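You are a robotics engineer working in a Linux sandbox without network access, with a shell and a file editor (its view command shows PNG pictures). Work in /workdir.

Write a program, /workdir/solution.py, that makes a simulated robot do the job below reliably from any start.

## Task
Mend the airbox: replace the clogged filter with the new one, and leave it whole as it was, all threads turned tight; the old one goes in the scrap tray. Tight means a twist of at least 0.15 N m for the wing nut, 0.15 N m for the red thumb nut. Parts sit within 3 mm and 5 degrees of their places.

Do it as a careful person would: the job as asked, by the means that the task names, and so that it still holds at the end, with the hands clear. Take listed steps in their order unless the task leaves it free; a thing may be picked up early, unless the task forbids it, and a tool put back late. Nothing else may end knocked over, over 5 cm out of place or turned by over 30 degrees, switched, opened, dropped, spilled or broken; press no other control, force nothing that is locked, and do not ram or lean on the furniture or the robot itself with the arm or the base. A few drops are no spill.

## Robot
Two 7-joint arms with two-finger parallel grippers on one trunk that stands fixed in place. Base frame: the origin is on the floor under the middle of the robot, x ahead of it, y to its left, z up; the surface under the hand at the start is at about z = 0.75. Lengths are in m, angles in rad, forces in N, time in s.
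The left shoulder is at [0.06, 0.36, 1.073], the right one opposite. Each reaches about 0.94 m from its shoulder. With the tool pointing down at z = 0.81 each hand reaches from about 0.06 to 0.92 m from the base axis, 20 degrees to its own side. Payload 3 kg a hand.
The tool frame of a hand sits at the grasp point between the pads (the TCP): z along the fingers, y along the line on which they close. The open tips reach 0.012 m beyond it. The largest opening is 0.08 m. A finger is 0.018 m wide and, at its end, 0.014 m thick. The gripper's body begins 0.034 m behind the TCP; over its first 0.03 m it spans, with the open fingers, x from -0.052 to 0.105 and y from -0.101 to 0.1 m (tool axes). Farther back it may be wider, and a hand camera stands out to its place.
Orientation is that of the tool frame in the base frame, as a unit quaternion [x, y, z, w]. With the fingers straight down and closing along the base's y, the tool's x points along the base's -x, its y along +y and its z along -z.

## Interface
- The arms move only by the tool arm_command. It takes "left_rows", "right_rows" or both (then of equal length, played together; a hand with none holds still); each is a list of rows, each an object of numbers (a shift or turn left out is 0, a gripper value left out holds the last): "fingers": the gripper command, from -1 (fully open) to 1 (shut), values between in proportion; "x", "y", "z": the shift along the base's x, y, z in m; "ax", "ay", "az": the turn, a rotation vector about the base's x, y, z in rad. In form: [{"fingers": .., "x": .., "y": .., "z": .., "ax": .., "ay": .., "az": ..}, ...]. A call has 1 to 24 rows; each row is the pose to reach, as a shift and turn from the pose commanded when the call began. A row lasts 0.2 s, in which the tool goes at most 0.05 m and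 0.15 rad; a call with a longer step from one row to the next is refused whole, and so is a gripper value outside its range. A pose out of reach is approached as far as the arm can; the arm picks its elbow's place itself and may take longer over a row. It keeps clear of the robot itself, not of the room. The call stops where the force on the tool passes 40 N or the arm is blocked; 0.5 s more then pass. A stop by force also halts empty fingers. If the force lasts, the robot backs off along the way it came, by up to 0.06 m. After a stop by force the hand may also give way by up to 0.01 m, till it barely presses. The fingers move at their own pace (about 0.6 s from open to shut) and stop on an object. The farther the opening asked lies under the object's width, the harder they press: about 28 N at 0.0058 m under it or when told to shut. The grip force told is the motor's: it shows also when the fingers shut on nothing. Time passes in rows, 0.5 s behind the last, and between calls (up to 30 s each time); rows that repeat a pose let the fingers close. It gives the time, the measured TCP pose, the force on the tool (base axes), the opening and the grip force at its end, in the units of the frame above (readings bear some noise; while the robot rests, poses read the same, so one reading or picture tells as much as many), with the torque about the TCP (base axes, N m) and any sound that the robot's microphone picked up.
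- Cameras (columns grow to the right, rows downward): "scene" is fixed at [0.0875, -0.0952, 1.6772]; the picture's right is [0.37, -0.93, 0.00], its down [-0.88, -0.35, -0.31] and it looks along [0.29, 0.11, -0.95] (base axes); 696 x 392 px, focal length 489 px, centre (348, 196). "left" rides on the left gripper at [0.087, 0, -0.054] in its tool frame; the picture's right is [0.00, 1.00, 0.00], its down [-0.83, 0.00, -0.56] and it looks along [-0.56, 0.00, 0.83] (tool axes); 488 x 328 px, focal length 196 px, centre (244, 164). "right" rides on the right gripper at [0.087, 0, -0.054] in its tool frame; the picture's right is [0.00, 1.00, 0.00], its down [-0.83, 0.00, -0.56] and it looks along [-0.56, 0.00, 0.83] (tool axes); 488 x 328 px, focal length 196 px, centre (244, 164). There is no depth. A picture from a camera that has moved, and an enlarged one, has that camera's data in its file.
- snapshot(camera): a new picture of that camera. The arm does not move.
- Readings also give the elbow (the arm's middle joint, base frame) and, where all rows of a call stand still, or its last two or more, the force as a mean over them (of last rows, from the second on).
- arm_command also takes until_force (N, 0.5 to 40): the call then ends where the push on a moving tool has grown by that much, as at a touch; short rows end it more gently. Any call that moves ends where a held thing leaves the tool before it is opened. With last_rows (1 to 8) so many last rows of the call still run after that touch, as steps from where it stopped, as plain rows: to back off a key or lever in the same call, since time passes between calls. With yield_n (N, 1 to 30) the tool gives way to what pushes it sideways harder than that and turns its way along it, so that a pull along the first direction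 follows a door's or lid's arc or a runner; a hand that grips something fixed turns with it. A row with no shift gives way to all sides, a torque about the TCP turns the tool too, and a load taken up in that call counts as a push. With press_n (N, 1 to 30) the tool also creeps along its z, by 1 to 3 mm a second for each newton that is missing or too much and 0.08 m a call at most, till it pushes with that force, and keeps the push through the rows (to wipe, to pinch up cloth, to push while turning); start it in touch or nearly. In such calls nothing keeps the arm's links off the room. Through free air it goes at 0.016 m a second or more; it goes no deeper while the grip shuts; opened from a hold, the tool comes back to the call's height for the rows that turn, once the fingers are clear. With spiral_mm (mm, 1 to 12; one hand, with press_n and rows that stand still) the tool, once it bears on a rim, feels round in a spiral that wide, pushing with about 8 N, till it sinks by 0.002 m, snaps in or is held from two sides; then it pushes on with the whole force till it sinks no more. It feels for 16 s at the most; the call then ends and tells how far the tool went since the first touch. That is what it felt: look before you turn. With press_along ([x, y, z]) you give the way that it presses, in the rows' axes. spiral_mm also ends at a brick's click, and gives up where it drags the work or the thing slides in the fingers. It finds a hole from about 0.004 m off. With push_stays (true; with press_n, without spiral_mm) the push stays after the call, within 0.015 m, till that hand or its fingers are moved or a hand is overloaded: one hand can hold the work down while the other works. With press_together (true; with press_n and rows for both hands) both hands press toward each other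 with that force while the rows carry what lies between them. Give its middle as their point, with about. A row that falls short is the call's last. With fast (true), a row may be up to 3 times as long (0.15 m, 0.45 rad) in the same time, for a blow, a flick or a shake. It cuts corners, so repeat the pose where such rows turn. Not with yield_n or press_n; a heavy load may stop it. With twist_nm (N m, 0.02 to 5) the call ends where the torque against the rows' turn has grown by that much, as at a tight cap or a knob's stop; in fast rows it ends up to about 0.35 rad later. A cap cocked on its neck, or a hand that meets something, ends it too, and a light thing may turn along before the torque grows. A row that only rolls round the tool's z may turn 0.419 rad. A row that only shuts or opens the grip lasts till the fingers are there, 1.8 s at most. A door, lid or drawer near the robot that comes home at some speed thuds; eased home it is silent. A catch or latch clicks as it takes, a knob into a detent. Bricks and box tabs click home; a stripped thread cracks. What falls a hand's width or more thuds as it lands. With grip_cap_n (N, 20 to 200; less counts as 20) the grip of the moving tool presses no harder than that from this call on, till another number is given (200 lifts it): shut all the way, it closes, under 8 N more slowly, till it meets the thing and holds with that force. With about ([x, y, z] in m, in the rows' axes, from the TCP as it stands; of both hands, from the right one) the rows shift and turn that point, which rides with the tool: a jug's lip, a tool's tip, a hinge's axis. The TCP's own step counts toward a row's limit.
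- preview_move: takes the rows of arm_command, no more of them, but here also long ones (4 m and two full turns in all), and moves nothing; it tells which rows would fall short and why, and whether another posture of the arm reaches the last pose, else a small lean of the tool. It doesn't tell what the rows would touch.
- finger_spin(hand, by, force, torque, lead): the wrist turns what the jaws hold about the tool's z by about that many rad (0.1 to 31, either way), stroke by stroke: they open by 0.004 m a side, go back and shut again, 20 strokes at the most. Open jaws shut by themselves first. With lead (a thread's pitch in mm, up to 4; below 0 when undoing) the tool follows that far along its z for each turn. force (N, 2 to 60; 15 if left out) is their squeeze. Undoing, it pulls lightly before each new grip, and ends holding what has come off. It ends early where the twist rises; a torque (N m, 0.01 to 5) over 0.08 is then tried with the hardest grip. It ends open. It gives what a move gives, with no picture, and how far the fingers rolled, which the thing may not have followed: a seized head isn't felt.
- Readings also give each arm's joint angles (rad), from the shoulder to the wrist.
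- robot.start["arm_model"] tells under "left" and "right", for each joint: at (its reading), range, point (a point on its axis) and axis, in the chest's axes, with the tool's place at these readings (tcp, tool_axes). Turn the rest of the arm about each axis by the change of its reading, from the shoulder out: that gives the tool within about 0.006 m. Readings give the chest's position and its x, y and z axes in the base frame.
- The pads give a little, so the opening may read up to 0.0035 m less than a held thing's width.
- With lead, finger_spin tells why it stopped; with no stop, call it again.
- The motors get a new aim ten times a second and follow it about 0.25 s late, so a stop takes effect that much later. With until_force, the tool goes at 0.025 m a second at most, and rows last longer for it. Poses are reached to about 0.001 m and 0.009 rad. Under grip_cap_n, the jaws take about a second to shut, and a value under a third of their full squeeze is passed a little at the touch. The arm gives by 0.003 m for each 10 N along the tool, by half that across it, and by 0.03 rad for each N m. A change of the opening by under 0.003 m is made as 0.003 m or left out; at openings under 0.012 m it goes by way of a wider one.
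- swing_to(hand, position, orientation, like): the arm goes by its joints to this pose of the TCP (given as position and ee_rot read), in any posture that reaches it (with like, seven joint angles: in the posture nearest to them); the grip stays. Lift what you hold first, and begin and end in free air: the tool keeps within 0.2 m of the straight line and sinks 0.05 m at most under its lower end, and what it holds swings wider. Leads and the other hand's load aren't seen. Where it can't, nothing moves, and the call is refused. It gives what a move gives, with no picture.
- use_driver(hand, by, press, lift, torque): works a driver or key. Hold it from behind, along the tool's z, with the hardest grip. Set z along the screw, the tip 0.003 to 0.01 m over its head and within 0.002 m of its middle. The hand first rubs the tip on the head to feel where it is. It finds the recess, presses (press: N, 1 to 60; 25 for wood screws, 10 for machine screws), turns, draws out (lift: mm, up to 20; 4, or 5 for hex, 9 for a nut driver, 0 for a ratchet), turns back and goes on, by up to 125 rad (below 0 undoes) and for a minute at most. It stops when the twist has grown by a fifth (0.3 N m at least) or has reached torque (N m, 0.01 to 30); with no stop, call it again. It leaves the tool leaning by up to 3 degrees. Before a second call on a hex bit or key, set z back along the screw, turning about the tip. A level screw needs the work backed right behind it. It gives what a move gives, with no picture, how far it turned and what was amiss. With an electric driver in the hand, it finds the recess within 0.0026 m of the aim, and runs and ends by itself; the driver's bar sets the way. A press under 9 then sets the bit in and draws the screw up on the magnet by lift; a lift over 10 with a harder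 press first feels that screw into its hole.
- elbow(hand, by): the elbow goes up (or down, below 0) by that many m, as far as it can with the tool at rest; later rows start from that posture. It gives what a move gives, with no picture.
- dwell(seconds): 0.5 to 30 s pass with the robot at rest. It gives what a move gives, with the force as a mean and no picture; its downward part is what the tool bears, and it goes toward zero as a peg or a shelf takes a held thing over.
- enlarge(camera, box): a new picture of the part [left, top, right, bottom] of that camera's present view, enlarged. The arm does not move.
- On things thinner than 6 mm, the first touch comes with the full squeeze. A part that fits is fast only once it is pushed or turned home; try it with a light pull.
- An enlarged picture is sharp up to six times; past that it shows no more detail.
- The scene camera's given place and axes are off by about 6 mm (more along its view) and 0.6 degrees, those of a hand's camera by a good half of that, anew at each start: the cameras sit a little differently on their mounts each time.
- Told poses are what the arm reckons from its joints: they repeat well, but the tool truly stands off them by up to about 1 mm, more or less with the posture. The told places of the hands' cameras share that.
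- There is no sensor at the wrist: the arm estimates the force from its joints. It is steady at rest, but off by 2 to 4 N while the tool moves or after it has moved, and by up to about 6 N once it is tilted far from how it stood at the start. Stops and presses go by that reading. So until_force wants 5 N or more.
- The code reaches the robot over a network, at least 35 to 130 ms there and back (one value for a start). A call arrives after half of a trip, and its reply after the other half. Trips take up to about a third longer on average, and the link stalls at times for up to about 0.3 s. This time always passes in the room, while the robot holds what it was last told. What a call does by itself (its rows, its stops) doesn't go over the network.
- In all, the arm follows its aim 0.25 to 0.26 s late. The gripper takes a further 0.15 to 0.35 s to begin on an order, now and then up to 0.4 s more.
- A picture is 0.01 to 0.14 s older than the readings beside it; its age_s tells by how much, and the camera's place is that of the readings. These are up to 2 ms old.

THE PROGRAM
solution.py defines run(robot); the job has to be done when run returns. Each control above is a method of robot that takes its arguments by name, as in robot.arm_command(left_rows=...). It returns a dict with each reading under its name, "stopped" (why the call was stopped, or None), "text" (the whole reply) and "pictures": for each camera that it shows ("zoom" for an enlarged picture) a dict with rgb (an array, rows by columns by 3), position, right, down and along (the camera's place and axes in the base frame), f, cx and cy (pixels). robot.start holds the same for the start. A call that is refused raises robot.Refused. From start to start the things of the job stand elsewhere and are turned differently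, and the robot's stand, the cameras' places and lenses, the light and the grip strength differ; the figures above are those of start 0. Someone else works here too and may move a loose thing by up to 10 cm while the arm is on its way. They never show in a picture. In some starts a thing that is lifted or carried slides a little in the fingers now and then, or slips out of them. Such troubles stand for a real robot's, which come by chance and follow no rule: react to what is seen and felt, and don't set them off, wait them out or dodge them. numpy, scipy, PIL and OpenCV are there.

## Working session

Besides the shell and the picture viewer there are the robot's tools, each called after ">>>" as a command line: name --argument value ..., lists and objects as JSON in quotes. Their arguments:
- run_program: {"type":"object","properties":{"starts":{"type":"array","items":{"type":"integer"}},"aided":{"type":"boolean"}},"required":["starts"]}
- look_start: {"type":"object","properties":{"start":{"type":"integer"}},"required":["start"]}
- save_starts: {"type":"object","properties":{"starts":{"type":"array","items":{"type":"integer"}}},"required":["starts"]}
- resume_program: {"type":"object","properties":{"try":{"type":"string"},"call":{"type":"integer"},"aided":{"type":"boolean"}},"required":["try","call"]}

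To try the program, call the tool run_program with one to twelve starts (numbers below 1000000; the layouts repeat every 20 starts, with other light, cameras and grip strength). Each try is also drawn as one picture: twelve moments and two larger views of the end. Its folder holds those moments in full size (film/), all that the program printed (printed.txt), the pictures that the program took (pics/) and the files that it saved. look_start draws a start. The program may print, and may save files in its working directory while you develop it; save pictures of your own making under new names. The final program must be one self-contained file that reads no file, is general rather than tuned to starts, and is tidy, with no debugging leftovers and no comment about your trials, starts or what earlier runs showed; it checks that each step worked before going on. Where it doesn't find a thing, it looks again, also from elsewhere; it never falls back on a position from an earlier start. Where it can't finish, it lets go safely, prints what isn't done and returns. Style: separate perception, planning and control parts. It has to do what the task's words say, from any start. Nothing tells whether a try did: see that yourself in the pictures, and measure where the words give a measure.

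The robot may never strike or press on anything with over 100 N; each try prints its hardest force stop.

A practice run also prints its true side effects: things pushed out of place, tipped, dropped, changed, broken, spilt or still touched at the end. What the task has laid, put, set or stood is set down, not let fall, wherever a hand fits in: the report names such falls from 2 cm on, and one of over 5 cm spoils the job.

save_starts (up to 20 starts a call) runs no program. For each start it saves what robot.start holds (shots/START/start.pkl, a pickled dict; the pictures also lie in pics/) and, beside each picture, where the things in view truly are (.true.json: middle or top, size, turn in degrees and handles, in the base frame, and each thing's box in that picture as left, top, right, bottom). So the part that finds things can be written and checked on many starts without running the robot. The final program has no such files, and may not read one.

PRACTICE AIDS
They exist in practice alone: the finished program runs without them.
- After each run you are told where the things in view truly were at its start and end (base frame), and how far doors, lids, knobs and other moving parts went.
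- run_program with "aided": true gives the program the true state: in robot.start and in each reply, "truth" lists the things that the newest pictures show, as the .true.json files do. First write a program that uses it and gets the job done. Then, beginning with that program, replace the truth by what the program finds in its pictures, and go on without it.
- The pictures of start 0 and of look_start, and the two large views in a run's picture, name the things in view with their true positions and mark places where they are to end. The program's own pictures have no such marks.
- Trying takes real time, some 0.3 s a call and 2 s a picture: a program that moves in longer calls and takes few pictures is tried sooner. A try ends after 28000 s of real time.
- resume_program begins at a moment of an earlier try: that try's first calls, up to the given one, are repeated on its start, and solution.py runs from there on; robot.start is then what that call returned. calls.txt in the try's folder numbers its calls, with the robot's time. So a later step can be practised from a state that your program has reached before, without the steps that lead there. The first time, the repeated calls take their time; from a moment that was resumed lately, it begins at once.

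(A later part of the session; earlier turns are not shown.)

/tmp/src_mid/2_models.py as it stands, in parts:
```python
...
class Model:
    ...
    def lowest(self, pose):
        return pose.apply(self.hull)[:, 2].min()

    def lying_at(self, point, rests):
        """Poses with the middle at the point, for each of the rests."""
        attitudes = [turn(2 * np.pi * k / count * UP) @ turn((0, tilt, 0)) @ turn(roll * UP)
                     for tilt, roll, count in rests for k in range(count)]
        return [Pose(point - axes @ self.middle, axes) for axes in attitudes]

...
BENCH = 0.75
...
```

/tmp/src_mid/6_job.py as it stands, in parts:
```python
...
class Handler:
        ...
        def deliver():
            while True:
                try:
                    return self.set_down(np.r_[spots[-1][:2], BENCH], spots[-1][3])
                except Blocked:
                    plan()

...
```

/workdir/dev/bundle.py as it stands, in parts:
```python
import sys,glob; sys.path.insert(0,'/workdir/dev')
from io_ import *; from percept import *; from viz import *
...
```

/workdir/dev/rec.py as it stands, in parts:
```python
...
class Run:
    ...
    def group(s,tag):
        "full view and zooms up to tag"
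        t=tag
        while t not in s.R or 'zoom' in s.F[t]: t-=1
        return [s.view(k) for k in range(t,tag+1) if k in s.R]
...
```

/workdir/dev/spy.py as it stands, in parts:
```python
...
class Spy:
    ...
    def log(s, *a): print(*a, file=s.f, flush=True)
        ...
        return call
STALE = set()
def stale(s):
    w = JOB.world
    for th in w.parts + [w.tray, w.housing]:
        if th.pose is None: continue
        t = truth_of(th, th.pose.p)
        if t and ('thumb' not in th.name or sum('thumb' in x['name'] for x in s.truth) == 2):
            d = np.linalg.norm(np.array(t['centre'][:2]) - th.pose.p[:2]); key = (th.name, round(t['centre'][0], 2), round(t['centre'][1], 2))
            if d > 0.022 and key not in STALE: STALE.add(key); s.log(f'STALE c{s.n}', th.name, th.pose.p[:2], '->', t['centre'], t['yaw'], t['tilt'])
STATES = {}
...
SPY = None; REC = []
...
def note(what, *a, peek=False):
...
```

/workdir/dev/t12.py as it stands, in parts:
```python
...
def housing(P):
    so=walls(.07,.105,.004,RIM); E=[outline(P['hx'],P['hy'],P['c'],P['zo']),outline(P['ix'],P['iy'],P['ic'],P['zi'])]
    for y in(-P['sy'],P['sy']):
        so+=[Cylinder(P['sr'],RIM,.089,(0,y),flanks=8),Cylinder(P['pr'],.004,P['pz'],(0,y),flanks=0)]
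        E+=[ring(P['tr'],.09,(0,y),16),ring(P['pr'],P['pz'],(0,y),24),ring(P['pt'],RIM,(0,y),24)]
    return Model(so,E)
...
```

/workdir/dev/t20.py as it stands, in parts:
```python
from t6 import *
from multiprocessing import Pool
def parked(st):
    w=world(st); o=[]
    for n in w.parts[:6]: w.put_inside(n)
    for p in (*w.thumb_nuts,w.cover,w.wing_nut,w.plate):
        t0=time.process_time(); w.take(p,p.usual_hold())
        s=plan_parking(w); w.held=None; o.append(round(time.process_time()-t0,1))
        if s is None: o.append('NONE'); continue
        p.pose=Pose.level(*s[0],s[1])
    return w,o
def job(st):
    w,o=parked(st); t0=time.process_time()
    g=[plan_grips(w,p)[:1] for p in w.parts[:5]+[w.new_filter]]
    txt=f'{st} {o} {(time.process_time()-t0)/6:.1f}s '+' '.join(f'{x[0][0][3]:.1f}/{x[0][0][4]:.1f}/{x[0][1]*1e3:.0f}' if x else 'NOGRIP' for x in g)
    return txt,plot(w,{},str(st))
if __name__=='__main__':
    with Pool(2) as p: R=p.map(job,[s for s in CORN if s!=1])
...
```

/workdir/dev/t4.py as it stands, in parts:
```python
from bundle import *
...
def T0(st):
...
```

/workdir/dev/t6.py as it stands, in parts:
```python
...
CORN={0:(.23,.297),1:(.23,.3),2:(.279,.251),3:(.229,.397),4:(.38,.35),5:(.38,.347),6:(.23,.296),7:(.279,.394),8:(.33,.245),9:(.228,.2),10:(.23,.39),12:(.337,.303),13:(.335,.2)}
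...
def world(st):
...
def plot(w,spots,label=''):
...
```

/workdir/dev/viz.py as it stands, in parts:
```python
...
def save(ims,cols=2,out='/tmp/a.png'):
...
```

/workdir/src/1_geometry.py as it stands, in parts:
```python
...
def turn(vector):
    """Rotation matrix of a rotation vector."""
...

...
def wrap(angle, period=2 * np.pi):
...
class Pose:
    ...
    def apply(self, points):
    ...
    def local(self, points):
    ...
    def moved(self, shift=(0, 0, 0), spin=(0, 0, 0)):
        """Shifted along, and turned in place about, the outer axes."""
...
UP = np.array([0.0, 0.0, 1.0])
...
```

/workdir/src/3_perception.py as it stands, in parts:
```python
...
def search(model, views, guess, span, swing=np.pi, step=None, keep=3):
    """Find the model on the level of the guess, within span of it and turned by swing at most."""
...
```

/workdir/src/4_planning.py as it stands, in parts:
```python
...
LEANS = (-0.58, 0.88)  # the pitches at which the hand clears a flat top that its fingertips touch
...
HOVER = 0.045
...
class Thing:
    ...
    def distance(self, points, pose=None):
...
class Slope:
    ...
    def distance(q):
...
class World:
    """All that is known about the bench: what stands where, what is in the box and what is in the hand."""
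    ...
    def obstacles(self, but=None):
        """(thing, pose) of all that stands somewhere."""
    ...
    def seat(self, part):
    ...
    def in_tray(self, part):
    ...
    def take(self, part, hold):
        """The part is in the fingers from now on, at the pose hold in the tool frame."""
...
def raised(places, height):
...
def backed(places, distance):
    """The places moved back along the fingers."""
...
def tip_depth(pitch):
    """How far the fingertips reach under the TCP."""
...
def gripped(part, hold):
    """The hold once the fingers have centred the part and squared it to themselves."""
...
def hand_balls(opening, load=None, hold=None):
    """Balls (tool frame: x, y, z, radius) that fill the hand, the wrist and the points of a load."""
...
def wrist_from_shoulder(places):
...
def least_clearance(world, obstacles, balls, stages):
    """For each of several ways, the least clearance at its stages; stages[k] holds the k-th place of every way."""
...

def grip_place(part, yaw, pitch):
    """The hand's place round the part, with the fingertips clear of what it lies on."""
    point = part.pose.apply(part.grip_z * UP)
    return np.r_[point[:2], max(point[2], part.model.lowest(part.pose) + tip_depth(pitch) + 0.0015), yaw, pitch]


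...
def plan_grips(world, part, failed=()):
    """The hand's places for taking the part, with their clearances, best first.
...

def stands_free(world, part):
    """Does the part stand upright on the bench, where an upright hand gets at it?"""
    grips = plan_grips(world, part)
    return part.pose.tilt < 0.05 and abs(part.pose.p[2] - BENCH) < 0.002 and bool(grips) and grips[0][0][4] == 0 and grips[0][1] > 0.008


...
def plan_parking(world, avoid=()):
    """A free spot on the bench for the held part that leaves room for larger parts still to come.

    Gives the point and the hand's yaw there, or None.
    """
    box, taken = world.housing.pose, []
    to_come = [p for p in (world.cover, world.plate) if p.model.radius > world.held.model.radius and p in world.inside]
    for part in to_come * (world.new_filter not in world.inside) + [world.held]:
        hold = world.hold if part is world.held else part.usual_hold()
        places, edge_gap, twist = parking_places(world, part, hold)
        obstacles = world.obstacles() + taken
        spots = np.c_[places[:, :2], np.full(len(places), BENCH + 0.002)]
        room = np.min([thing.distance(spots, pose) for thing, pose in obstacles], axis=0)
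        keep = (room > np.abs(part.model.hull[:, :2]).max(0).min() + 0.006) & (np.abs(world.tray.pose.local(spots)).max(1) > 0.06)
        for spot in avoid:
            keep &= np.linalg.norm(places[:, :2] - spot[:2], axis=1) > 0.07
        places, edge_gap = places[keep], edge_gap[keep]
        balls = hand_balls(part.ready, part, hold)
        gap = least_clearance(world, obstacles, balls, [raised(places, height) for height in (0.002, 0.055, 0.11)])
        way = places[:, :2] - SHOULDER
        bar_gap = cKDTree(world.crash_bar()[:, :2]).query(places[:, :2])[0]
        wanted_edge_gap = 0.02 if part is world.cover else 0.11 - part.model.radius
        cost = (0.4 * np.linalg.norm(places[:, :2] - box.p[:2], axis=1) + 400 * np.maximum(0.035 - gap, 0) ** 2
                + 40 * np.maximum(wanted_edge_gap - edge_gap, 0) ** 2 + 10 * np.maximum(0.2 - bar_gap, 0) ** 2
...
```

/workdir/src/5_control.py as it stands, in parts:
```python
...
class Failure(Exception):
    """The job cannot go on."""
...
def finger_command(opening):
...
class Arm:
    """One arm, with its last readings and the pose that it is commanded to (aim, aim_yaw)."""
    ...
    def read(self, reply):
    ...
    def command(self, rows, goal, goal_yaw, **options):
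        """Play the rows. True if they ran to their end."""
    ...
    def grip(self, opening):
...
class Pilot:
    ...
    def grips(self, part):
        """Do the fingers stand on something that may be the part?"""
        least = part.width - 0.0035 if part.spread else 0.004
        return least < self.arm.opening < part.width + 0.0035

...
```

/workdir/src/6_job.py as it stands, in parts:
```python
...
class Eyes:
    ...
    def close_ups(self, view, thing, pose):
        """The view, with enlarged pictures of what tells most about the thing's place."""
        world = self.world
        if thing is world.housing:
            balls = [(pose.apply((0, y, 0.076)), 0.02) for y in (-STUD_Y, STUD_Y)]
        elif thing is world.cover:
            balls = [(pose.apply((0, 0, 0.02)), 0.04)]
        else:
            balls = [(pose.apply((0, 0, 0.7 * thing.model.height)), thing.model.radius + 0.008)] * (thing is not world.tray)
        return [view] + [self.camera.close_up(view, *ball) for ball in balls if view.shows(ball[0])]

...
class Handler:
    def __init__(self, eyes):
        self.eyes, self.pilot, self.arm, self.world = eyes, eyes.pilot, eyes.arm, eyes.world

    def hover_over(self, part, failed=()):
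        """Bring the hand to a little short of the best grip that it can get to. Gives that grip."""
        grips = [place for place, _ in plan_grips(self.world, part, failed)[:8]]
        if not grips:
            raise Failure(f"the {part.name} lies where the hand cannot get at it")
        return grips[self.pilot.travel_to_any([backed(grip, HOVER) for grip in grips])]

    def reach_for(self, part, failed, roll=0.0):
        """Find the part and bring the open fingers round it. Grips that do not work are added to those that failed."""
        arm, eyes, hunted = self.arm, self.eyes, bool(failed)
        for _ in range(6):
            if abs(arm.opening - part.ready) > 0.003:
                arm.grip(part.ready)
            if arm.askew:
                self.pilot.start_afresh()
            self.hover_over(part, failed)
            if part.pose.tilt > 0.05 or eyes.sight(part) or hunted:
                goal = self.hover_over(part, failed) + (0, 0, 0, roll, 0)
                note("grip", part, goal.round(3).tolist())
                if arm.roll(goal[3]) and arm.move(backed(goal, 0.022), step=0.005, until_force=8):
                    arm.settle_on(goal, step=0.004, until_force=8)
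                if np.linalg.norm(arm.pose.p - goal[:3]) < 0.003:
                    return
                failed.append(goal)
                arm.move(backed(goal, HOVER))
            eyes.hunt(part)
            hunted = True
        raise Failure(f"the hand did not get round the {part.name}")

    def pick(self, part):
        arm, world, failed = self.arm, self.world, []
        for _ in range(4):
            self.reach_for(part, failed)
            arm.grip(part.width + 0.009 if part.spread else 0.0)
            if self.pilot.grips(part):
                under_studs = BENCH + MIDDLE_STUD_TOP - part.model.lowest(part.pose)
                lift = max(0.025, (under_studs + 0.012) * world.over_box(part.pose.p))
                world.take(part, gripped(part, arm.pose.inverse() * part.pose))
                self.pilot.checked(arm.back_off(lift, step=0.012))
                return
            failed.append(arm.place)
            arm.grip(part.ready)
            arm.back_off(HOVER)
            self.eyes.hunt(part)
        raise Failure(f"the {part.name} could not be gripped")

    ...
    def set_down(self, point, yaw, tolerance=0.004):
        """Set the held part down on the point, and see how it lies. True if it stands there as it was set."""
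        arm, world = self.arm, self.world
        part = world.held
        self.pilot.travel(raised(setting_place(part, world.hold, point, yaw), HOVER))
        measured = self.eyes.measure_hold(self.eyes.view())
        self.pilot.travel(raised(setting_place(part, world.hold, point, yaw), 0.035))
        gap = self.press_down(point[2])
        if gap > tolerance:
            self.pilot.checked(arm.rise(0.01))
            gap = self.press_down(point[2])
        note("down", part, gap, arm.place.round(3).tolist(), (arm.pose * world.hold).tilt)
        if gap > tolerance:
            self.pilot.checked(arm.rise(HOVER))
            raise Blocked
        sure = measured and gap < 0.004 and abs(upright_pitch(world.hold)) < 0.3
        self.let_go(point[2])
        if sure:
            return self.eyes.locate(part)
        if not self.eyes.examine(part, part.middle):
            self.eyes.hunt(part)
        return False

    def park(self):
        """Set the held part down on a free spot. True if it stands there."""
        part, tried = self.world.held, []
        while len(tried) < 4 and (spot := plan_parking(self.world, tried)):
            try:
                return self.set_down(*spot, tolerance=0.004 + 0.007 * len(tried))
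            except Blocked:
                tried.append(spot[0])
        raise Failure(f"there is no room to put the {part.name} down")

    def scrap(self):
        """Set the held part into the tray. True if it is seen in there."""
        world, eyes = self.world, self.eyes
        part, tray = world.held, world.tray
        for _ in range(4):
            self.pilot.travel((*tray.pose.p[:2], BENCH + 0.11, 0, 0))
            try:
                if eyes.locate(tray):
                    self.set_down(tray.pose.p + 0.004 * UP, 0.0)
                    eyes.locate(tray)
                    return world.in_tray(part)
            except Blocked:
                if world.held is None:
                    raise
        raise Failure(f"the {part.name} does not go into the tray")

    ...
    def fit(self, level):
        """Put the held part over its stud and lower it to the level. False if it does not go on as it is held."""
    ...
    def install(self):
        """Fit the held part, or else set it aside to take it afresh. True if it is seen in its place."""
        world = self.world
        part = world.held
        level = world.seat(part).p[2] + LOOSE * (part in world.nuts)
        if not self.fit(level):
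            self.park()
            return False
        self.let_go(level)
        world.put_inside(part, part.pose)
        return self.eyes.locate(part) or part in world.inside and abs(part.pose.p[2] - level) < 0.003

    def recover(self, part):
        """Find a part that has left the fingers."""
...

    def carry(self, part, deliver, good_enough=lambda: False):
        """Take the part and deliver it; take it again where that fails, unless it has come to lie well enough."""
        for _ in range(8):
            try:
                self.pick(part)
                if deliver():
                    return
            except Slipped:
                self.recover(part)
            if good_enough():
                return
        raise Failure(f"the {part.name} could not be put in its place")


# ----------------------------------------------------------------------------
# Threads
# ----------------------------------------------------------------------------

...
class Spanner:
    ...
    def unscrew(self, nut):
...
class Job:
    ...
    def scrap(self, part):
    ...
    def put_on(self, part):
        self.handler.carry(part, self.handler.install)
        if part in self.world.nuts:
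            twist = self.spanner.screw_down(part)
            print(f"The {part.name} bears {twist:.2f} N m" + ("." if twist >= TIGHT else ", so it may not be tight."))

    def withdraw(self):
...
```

View /tmp/a.png

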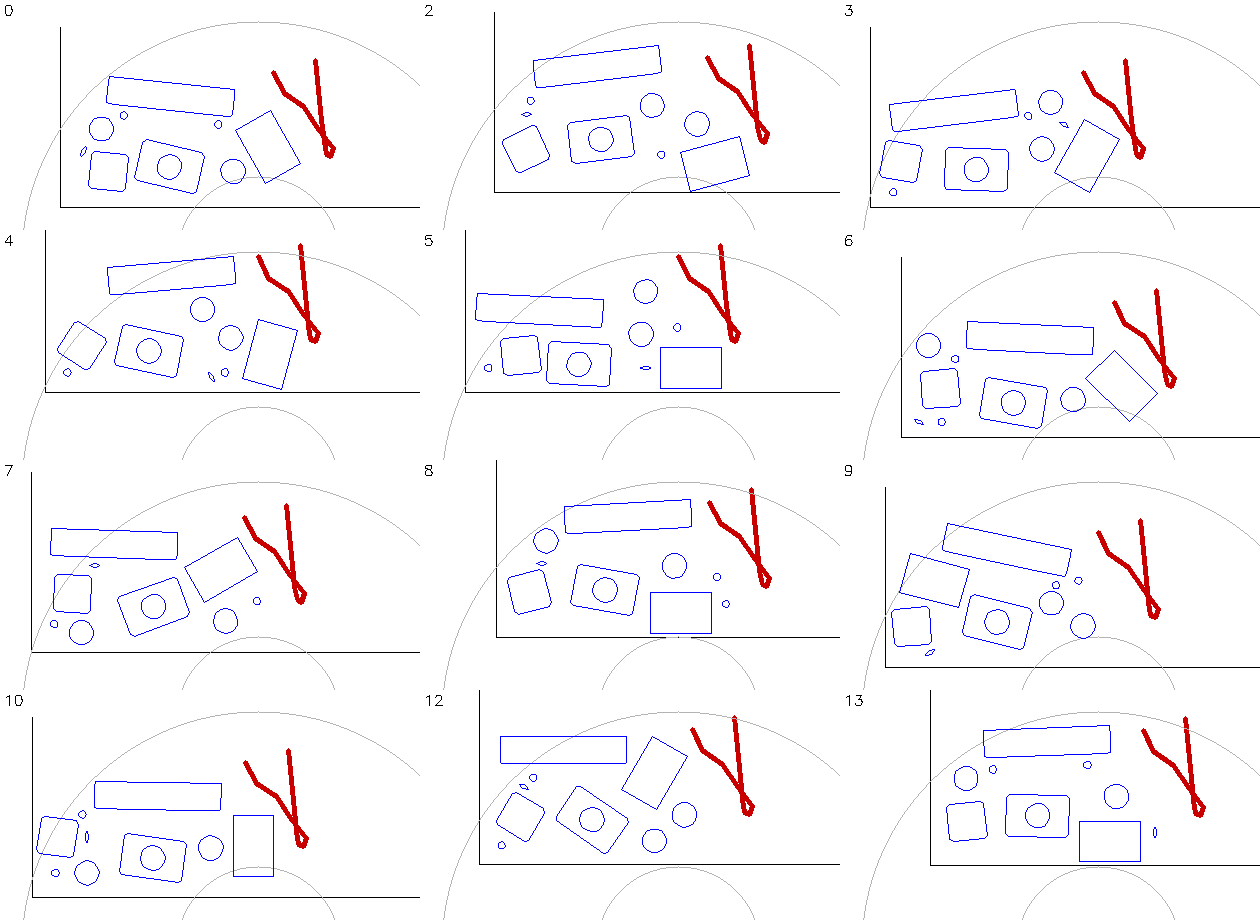

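```bash
cd /workdir && cat > dev/t22.py <<'EOF'
from t20 import *
def job(st):
    w,o=parked(st); rng=np.random.default_rng(st); im=plot(w,{},str(st)); px=lambda p:(int((0.5-p[1])*300),int((0.92-p[0])*300)); out={}
    for part,rests in ((w.thumb_nuts[0],[0,1,2]),(w.wing_nut,[0,1,3]),(w.plate,[0])):
        keep=part.pose; ok=n=0
        while n<45:
            a=w.seat(part).p+(keep.p-w.seat(part).p)*rng.random(); p=a[:2]+rng.normal(size=2)*0.05
            r=part.model.rests[rng.choice(rests)]; L=part.model.lying_at(np.r_[p,.76],[r]); pose=L[rng.integers(len(L))]
            pose=pose.moved((0,0,BENCH-part.model.lowest(pose)))
            if min(t.distance(pose.apply(part.model.hull),q).min() for t,q in w.obstacles(part))<0 or w.corner.local(pose.p)[0]<0 or w.corner.local(pose.p)[1]>0: continue
            part.pose=pose; g=plan_grips(w,part); n+=1; ok+=bool(g)
            cv2.circle(im,px(p),2,(0,170,0) if g else (255,0,255),-1)
        part.pose=keep; out[part.name]=ok/n
    return out,im
if __name__=='__main__':
    with Pool(2) as p: R=p.map(job,[s for s in CORN if s!=1])
    for k in R[0][0]: print(k,np.round([r[0][k] for r in R],2),np.mean([r[0][k] for r in R]))
    save([i for _,i in R],3)
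EOF
time python3 dev/t22.py
```

```text
right thumb nut [0.71 0.76 0.58 0.71 0.53 0.64 0.78 0.73 0.71 0.8  0.56 0.78] 0.6907407407407408
wing nut [0.4  0.51 0.2  0.51 0.38 0.6  0.22 0.38 0.64 0.47 0.44 0.58] 0.4444444444444444
end plate [0.96 1.   0.93 1.   0.82 1.   1.   0.98 1.   1.   1.   0.93] 0.9685185185185187
real	0m35.929s
user	1m4.069s
sys	0m1.527s
```

View /tmp/a.png

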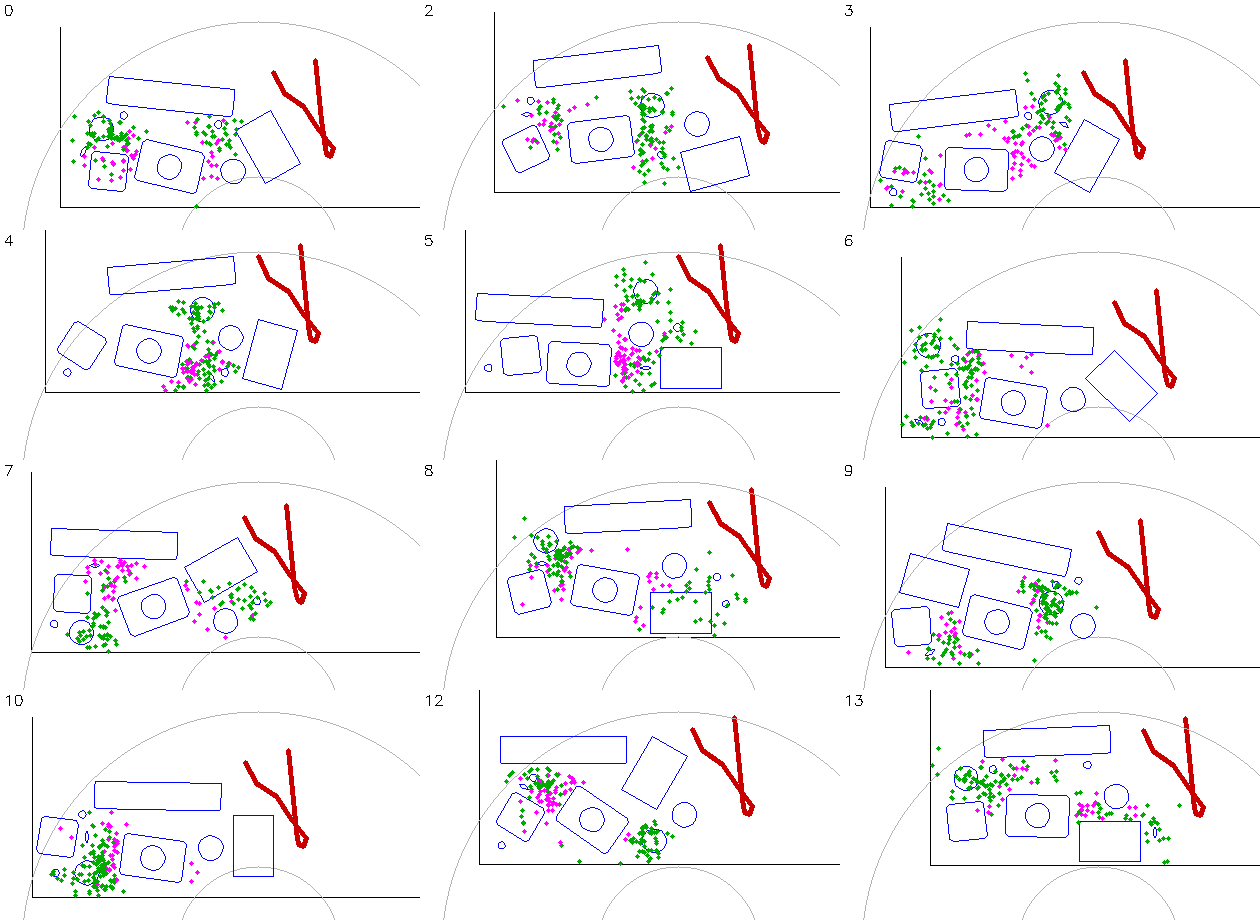

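```bash
cd /workdir && python3 - <<'EOF'
import sys; sys.path.insert(0,'dev')
from t4 import *
print([ (round(1e3*(T0(s)['air filter housing']['centre'][0]-T0(s)['housing cover']['centre'][0])), round(T0(s)['housing cover']['yaw']+90)) for s in range(20)])
EOF
python3 - <<'EOF'
def sub(path, old, new, count=1):
    s = open(path).read()
    assert old in s, (path, old[:60])
    open(path, 'w').write(s.replace(old, new, count))
import os; os.chdir('/workdir')
P='src/4_planning.py'
s=open(P).read()
a=s.index('def grip_place('); b=s.index('def stands_free(')
s=s[:a]+'''def grip_place(part, point, yaw, pitch):
    """The hand's place at the point, with the fingertips clear of what the part lies on."""
    return np.r_[point[:2], max(point[2], part.model.lowest(part.pose) + tip_depth(pitch) + 0.0015), yaw, pitch]


def grip_yaws(part):
    """The yaws at which the fingers close square to the part's axis and suit its shape."""
    x, y, axis = part.pose.R.T
    if part.flat_sided:
        lines = [v for v in (y, x) if abs(v[2]) < 0.72]
    elif np.hypot(*axis[:2]) > 0.15:
        lines = [np.cross(UP, axis)]
    else:
        return part.pose.yaw + np.arange(-36, 37) * np.pi / 12
    return [np.arctan2(-v[0], v[1]) + k * np.pi for v in lines for k in range(-1, 3)]


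def grip_options(world, part):
    """Hand places round the part, and their costs.

    Best is a grip that holds the part upright under an upright hand; next best one from which it can be stood up.
    As a last resort a nut is taken anyhow, only to fetch it out into the open.
    """
    pitches = {0.0, -0.2, 0.2, -0.4, 0.4, 0.6, 0.75, *LEANS, -0.8, 1.1, 1.3}
    options = []
    for yaw in grip_yaws(part):
        axis = turn(-yaw * UP) @ part.pose.R[:, 2]
        tilt = np.arctan2(axis[0], axis[2])
        twisted = bool(part.model.symmetry) and abs(wrap(yaw - part.pose.yaw, np.pi)) > 0.1
        for pitch in pitches | {round(float(np.clip(tilt, -0.8, 1.3)), 2)}:
            lean = wrap(pitch - tilt)
            left_over = abs(lean - np.clip(lean, *LEANS))
            if abs(lean) < 0.3 if part.spread else left_over == 0 or part in world.nuts:
                options.append((grip_place(part, part.pose.apply(part.grip_z * UP), yaw, pitch), 0.3 * abs(lean) + left_over + 0.1 * twisted))
    if part in world.nuts:
        options += [(grip_place(part, part.middle, yaw, pitch), 3 + 0.1 * abs(pitch)) for yaw in np.arange(-10, 21) * np.pi / 12 for pitch in pitches]
    return np.array([place for place, _ in options]).reshape(-1, 5), np.array([cost for _, cost in options])


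def plan_grips(world, part, failed=(), without=None):
    """The hand's places for taking the part, with their clearances, best first; as if the thing named were not there."""
    if part in world.inside:
        yaw = 0.5 + wrap(part.pose.yaw - 0.5, np.pi) if part.flat_sided else world.housing.pose.yaw
        return [(grip_place(part, part.pose.apply(part.grip_z * UP), yaw, 0.0), 0.0)]
    places, costs = grip_options(world, part)
    stages = [raised(places, 0.004), backed(places, 0.025), backed(places, HOVER)]
    obstacles = [(thing, pose) for thing, pose in world.obstacles(but=part) if thing is not without]
    gaps = least_clearance(world, obstacles, hand_balls(part.ready), stages)
    cramped = np.maximum(0.31 - np.linalg.norm(wrist_from_shoulder(places), axis=1), 0)
    costs += 0.002 * np.abs(places[:, 3]) - np.minimum(gaps, 0.03) + 30 * np.maximum(0.006 - gaps, 0) + 2 * cramped
    for place in failed:
        costs += 1.0 * (np.abs(places - place)[:, 3:].max(1) < 0.15)
    return [(places[k], gaps[k]) for k in np.argsort(costs) if gaps[k] > 0.001]


def in_the_way(world, part):
    """The loose part whose removal would give the hand most room at this one, or None."""
    room = {other: max((gap for _, gap in plan_grips(world, part, without=other)), default=0) for other in world.parts
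            if other is not part and other not in world.inside and not world.in_tray(other) and plan_grips(world, other)}
    return max((other for other in room if room[other] > 0), key=room.get, default=None)


'''+s[b:]
open(P,'w').write(s)
sub('dev/t22.py',"ok+=bool(g)","alt=not g and in_the_way(w,part); ok+=np.array([bool(g),bool(alt)])")
sub('dev/t22.py',"if g else (255,0,255)","if g else (255,140,0) if alt else (255,0,255)")
sub('dev/t22.py',"print(k,np.round([r[0][k] for r in R],2),np.mean([r[0][k] for r in R]))","print(k,np.mean([r[0][k] for r in R],0))")
EOF
time python3 dev/t22.py
```

```text
[(13, -13), (14, -14), (14, 7), (14, -2), (14, -12), (14, -3), (14, -10), (14, 20), (14, -10), (14, -14), (14, -8), (14, 0), (12, -35), (14, -1), (14, 14), (14, -12), (14, -3), (14, -4), (14, -3), (14, 2)]
right thumb nut [0.8444 0.0778]
wing nut [0.85   0.0648]
end plate [0.9796 0.013 ]
real	1m34.290s
user	2m48.585s
sys	0m1.740s
```

View /tmp/a.png

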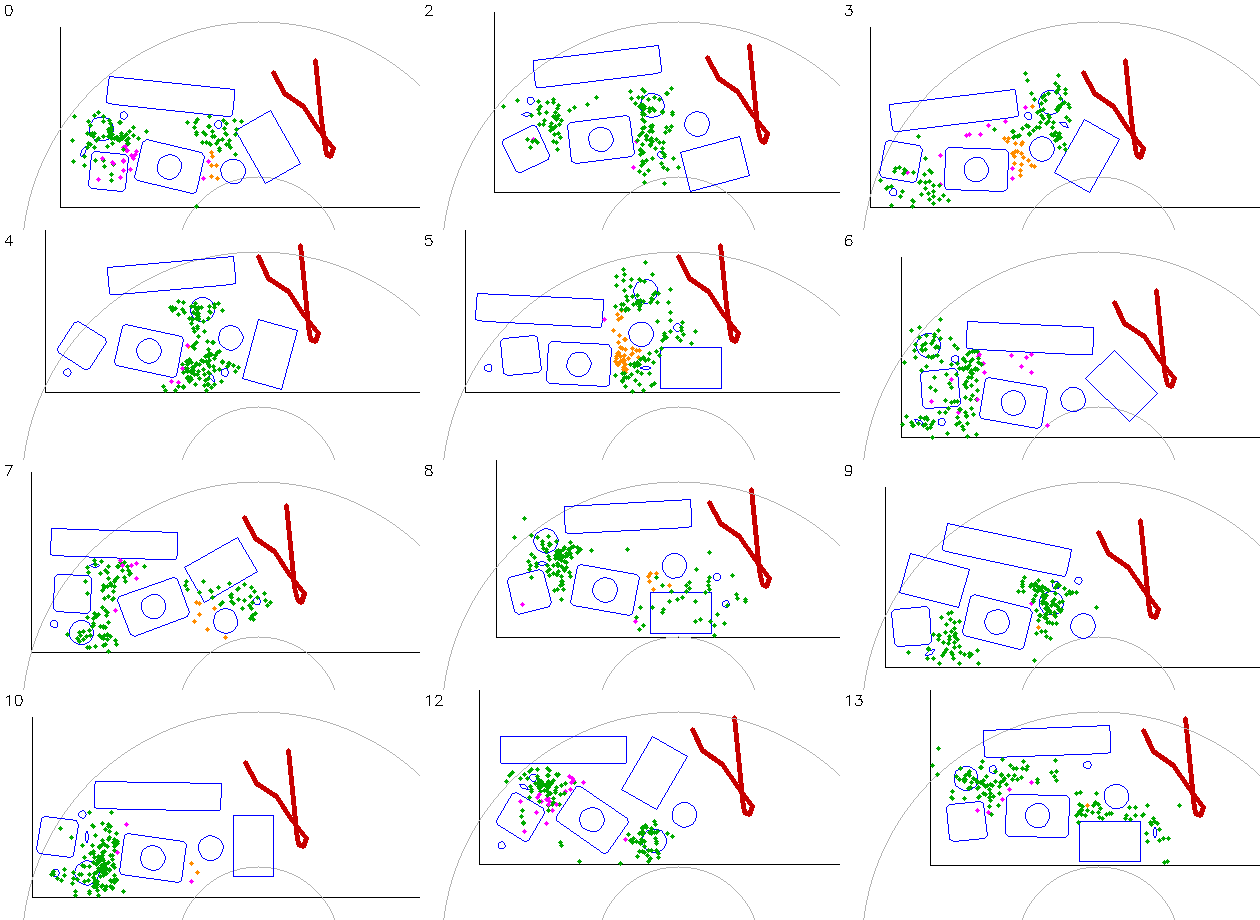

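```bash
cd /workdir && cat > dev/ed.py <<'EOF'
import os; os.chdir('/workdir')
G,M,V,P,C,J=['src/'+f for f in ('1_geometry.py','2_models.py','3_perception.py','4_planning.py','5_control.py','6_job.py')]
def sub(path, old, new, count=1):
    s = open(path).read()
    assert old in s, (path, old[:60])
    open(path, 'w').write(s.replace(old, new, count))
def block(path, start, end, new):
    s = open(path).read(); a = s.index(start); b = s.index(end, a + 1)
    open(path, 'w').write(s[:a] + new + s[b:])
EOF
python3 - <<'EOF'
import sys; sys.path.insert(0,'/workdir/dev')
from ed import *
sub(P,'''        for spot in avoid:
            keep &= np.linalg.norm(places[:, :2] - spot[:2], axis=1) > 0.07''','''        for point, radius in avoid:
            keep &= np.linalg.norm(places[:, :2] - point[:2], axis=1) > radius''')
sub(P,'''    Gives the point and the hand's yaw there, or None.''','''    It keeps out of the circles (point, radius) to avoid. Gives the point and the hand's yaw there, or None.''')
sub(C,'''        least = part.width - 0.0035 if part.spread else 0.004
        return least < self.arm.opening < part.width + 0.0035''','''        if part.spread:
            return abs(self.arm.opening - part.width) < 0.0035
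        return 0.004 < self.arm.opening < part.ready - 0.004''')
sub(J,'''        self.eyes, self.pilot, self.arm, self.world = eyes, eyes.pilot, eyes.arm, eyes.world

    def hover_over''','''        self.eyes, self.pilot, self.arm, self.world = eyes, eyes.pilot, eyes.arm, eyes.world
        self.in_doubt = False  # whether the held part may lie in the fingers otherwise than thought

    def make_room(self, part):
        """Move a neighbour aside if the hand cannot get at the part."""
        if not plan_grips(self.world, part) and (other := in_the_way(self.world, part)):
            note("MAKE ROOM", other)
            self.carry(other, partial(self.park, [(part.middle, 0.11 + other.model.radius)]))

    def hover_over''')
sub(J,'''        for _ in range(6):
            if abs(arm.opening - part.ready) > 0.003:''','''        for _ in range(6):
            self.make_room(part)
            if abs(arm.opening - part.ready) > 0.003:''')
sub(J,'''                world.take(part, gripped(''','''                self.in_doubt = part.pose.tilt > 0.15 or abs(arm.opening - part.width) > 0.0035
                world.take(part, gripped(''')
sub(J,'sure = measured and gap < 0.004 and','sure = measured and not self.in_doubt and gap < 0.004 and')
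block(J,'    def park(self):','    def scrap(self):','''    def park(self, avoid=()):
        """Set the held part down on a free spot. True if it stands there."""
        part, tried = self.world.held, []
        while len(tried) < 4 and (spot := plan_parking(self.world, [*avoid, *tried])):
            try:
                return self.set_down(*spot, tolerance=0.004 + 0.007 * len(tried))
            except Blocked:
                tried.append((spot[0], 0.07))
        raise Failure(f"there is no room to put the {part.name} down")

''')
sub(J,'''        if not self.fit(level):
            self.park()''','''        if self.in_doubt or not self.fit(level):
            self.in_doubt = True
            self.park()''')
sub(J,'''    def carry(self, part, deliver, good_enough=lambda: False):
        """Take the part and deliver it; take it again where that fails, unless it has come to lie well enough."""
        for _ in range(8):
            try:
                self.pick(part)
                if deliver():
                    return
            except Slipped:
                self.recover(part)
            if good_enough():
                return
        raise Failure(f"the {part.name} could not be put in its place")
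''','''    def carry(self, part, deliver, good_enough=lambda: False):
        """Take the part and deliver it; take it again where that fails, unless it has come to lie well enough."""
        for _ in range(10):
            try:
                self.pick(part)
                if deliver():
                    return
            except Slipped:
                self.recover(part)
            if good_enough():
                return
        raise Failure(f"the {part.name} could not be put in its place")

    def set_aside(self, part, avoid=()):
        world = self.world
        self.carry(part, partial(self.park, avoid), lambda: not avoid and part not in world.inside and stands_free(world, part))
''')
sub(J,'self.carry(other, partial(self.park, [(part.middle, 0.11 + other.model.radius)]))','self.set_aside(other, [(part.middle, 0.11 + other.model.radius)])')
sub(J,'''        world = self.world
        if part in world.nuts:
            self.spanner.unscrew(part)
        self.handler.carry(part, self.handler.park, lambda: part not in world.inside and stands_free(world, part))
''','''        if part in self.world.nuts:
            self.spanner.unscrew(part)
        self.handler.set_aside(part)
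''')
EOF
cat > dev/drop.py <<'EOF'

# ---- dev only: open the fingers now and then while carrying
DROP = dict(p=0.27, most=4, n=0, armed=False, rng=None)
_take = World.take
def _take2(self, part, hold):
    if DROP['rng'] is None: DROP['rng'] = np.random.default_rng(int(abs(self.housing.pose.p[0]) * 1e6))
    DROP['armed'] = DROP['n'] < DROP['most'] and DROP['rng'].random() < DROP['p'] * (0.4 if JOB.handler.in_doubt else 1); _take(self, part, hold)
World.take = _take2
_move = Arm.move
def _move2(self, goal, step=0.035, **o):
    w = JOB.world; goal = np.array(goal, float)
    if w.held and DROP['armed'] and step == 0.03 and np.linalg.norm((goal - self.place)[:2]) > 0.08:
        for _ in range(20):
            at = self.place + DROP['rng'].uniform(0.1, 1) * (goal - self.place); loc = np.abs(w.housing.pose.local(at[:3]))
            if not (w.held is w.wing_nut and loc[0] < .085 and loc[1] < .12): break
        else: return _move(self, goal, step, **o)
        DROP['armed'] = False; DROP['n'] += 1; _move(self, at, step); part = w.held
        SPY.log('INJECT', part.name, at.round(3).tolist())
        d = (goal - at)[:3]; d = d / (np.linalg.norm(d) + 1e-9) * min(0.012, np.linalg.norm(d)); f = finger_command(0.011 if part.spread else self.opening + 0.004)
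        self.command([dict(x=d[0] * k / 2, y=d[1] * k / 2, fingers=f) for k in (1, 2, 3)], self.aim.moved(1.5 * d * (1, 1, 0)), self.aim_yaw)
        self.grip(part.width + 0.009 if part.spread else 0.0); return False
    return _move(self, goal, step, **o)
Arm.move = _move2
EOF
cat > dev/sum.py <<'EOF'
import sys,glob,re
for d in sorted(glob.glob(f'runs/{sys.argv[1]}_start*'),key=lambda d:int(d.split('start')[1])):
    L=open(d+'/log.txt').read().splitlines(); o=[]
    for l in L:
        w=l.split()
        if not w: continue
        name=''.join(x[0] for x in w[2:4] if x[0].isalpha() and not x.startswith('at['))
        if w[0]=='straightened': o.append('S')
        elif w[0]=='INJECT': o.append('\n    INJ')
        elif w[0]=='SLIPPED': o.append(f"SLIP:{name}{w[1]}")
        elif w[0]=='HUNT': o.append(f"H:{name}{w[1]}")
        elif w[0]=='MAKE': o.append(l)
        elif w[0]=='clues': o.append(f"cl{l.split(' T')[0].count('], [')+1-l.count(' [] ')}")
        elif w[0]=='examined':
            m=re.search(r'err\[(.*?)\] tyaw\S+ tilt(\d+) ([\d.]+)',l); e=m and max(abs(float(x)) for x in m[1].split())
            o.append(f"ex{w[1]}({w[-1][:4]}"+(f" e{e:.0f} t{float(m[3])*57.3:.0f}/{m[2]})" if m else ')'))
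        elif w[0] in('STALE','MOVED'): o.append(f"{w[0]}:{name}{w[1]}")
        elif 'Error' in l or l.startswith(('solution.','Failure','Blocked','__main__')): o.append('\n    !! '+l.strip()[:150])
        elif w[0]=='STEP': step=w[2]
        elif w[0]=='sight' and float(w[-1])<.48: o.append(f'low:{name}{w[1]}={w[-1][:4]}')
        elif w[0]=='hold':
            s=float(re.search(r' ([-\d.]+) p\[',l).group(1))
            if s<.5: o.append(f'lowhold:{name}{w[1]}={s:.2f}')
        elif w[0]=='fit' and float(re.search(r' (-?0\.\d{4}) ',l).group(1))>.002: o.append(f'miss:{name}{w[1]}')
        elif w[0]=='felt': o.append(f'felt={float(re.search(r" (-?0\.\d{4}) ",l).group(1))*1e3:.1f}')
        elif w[0]=='done': o.append(f'{name}={float(re.search(r" (-?[0-9.]+)( T|$)",l).group(1)):.2f}')
        elif 'passed' in l or 'blocked' in l: o.append('HARD'+w[0])
    print(d.split('_')[1],' '.join(o),'| step',step)
EOF
sed -i 's/if d > 0.022 and key not in STALE/if d > 0.022 and not (th.pose.p[2] == BENCH and th is LOST[0]) and key not in STALE/; s/^STALE = set()/STALE = set(); LOST = [None]/; s/    if what == .STEP.: checkpoint(a\[0\])/&\n    if what == "SLIPPED": LOST[0] = a[0]\n    if what == "grip": LOST[0] = None/' dev/spy.py
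sed -i 's/mid = x.apply((0.014 \* (thing.name == .housing.), 0, (thing.model.height if thing.name != .housing. else .09) \/ 2))/mid = x.apply((0.014 * (thing.name == "housing"), 0, (thing.model.height if thing.name != "housing" else .09) \/ 2))/' dev/spy.py
sh dev/build.sh dev/drop.py && echo built
```

```text
built
```

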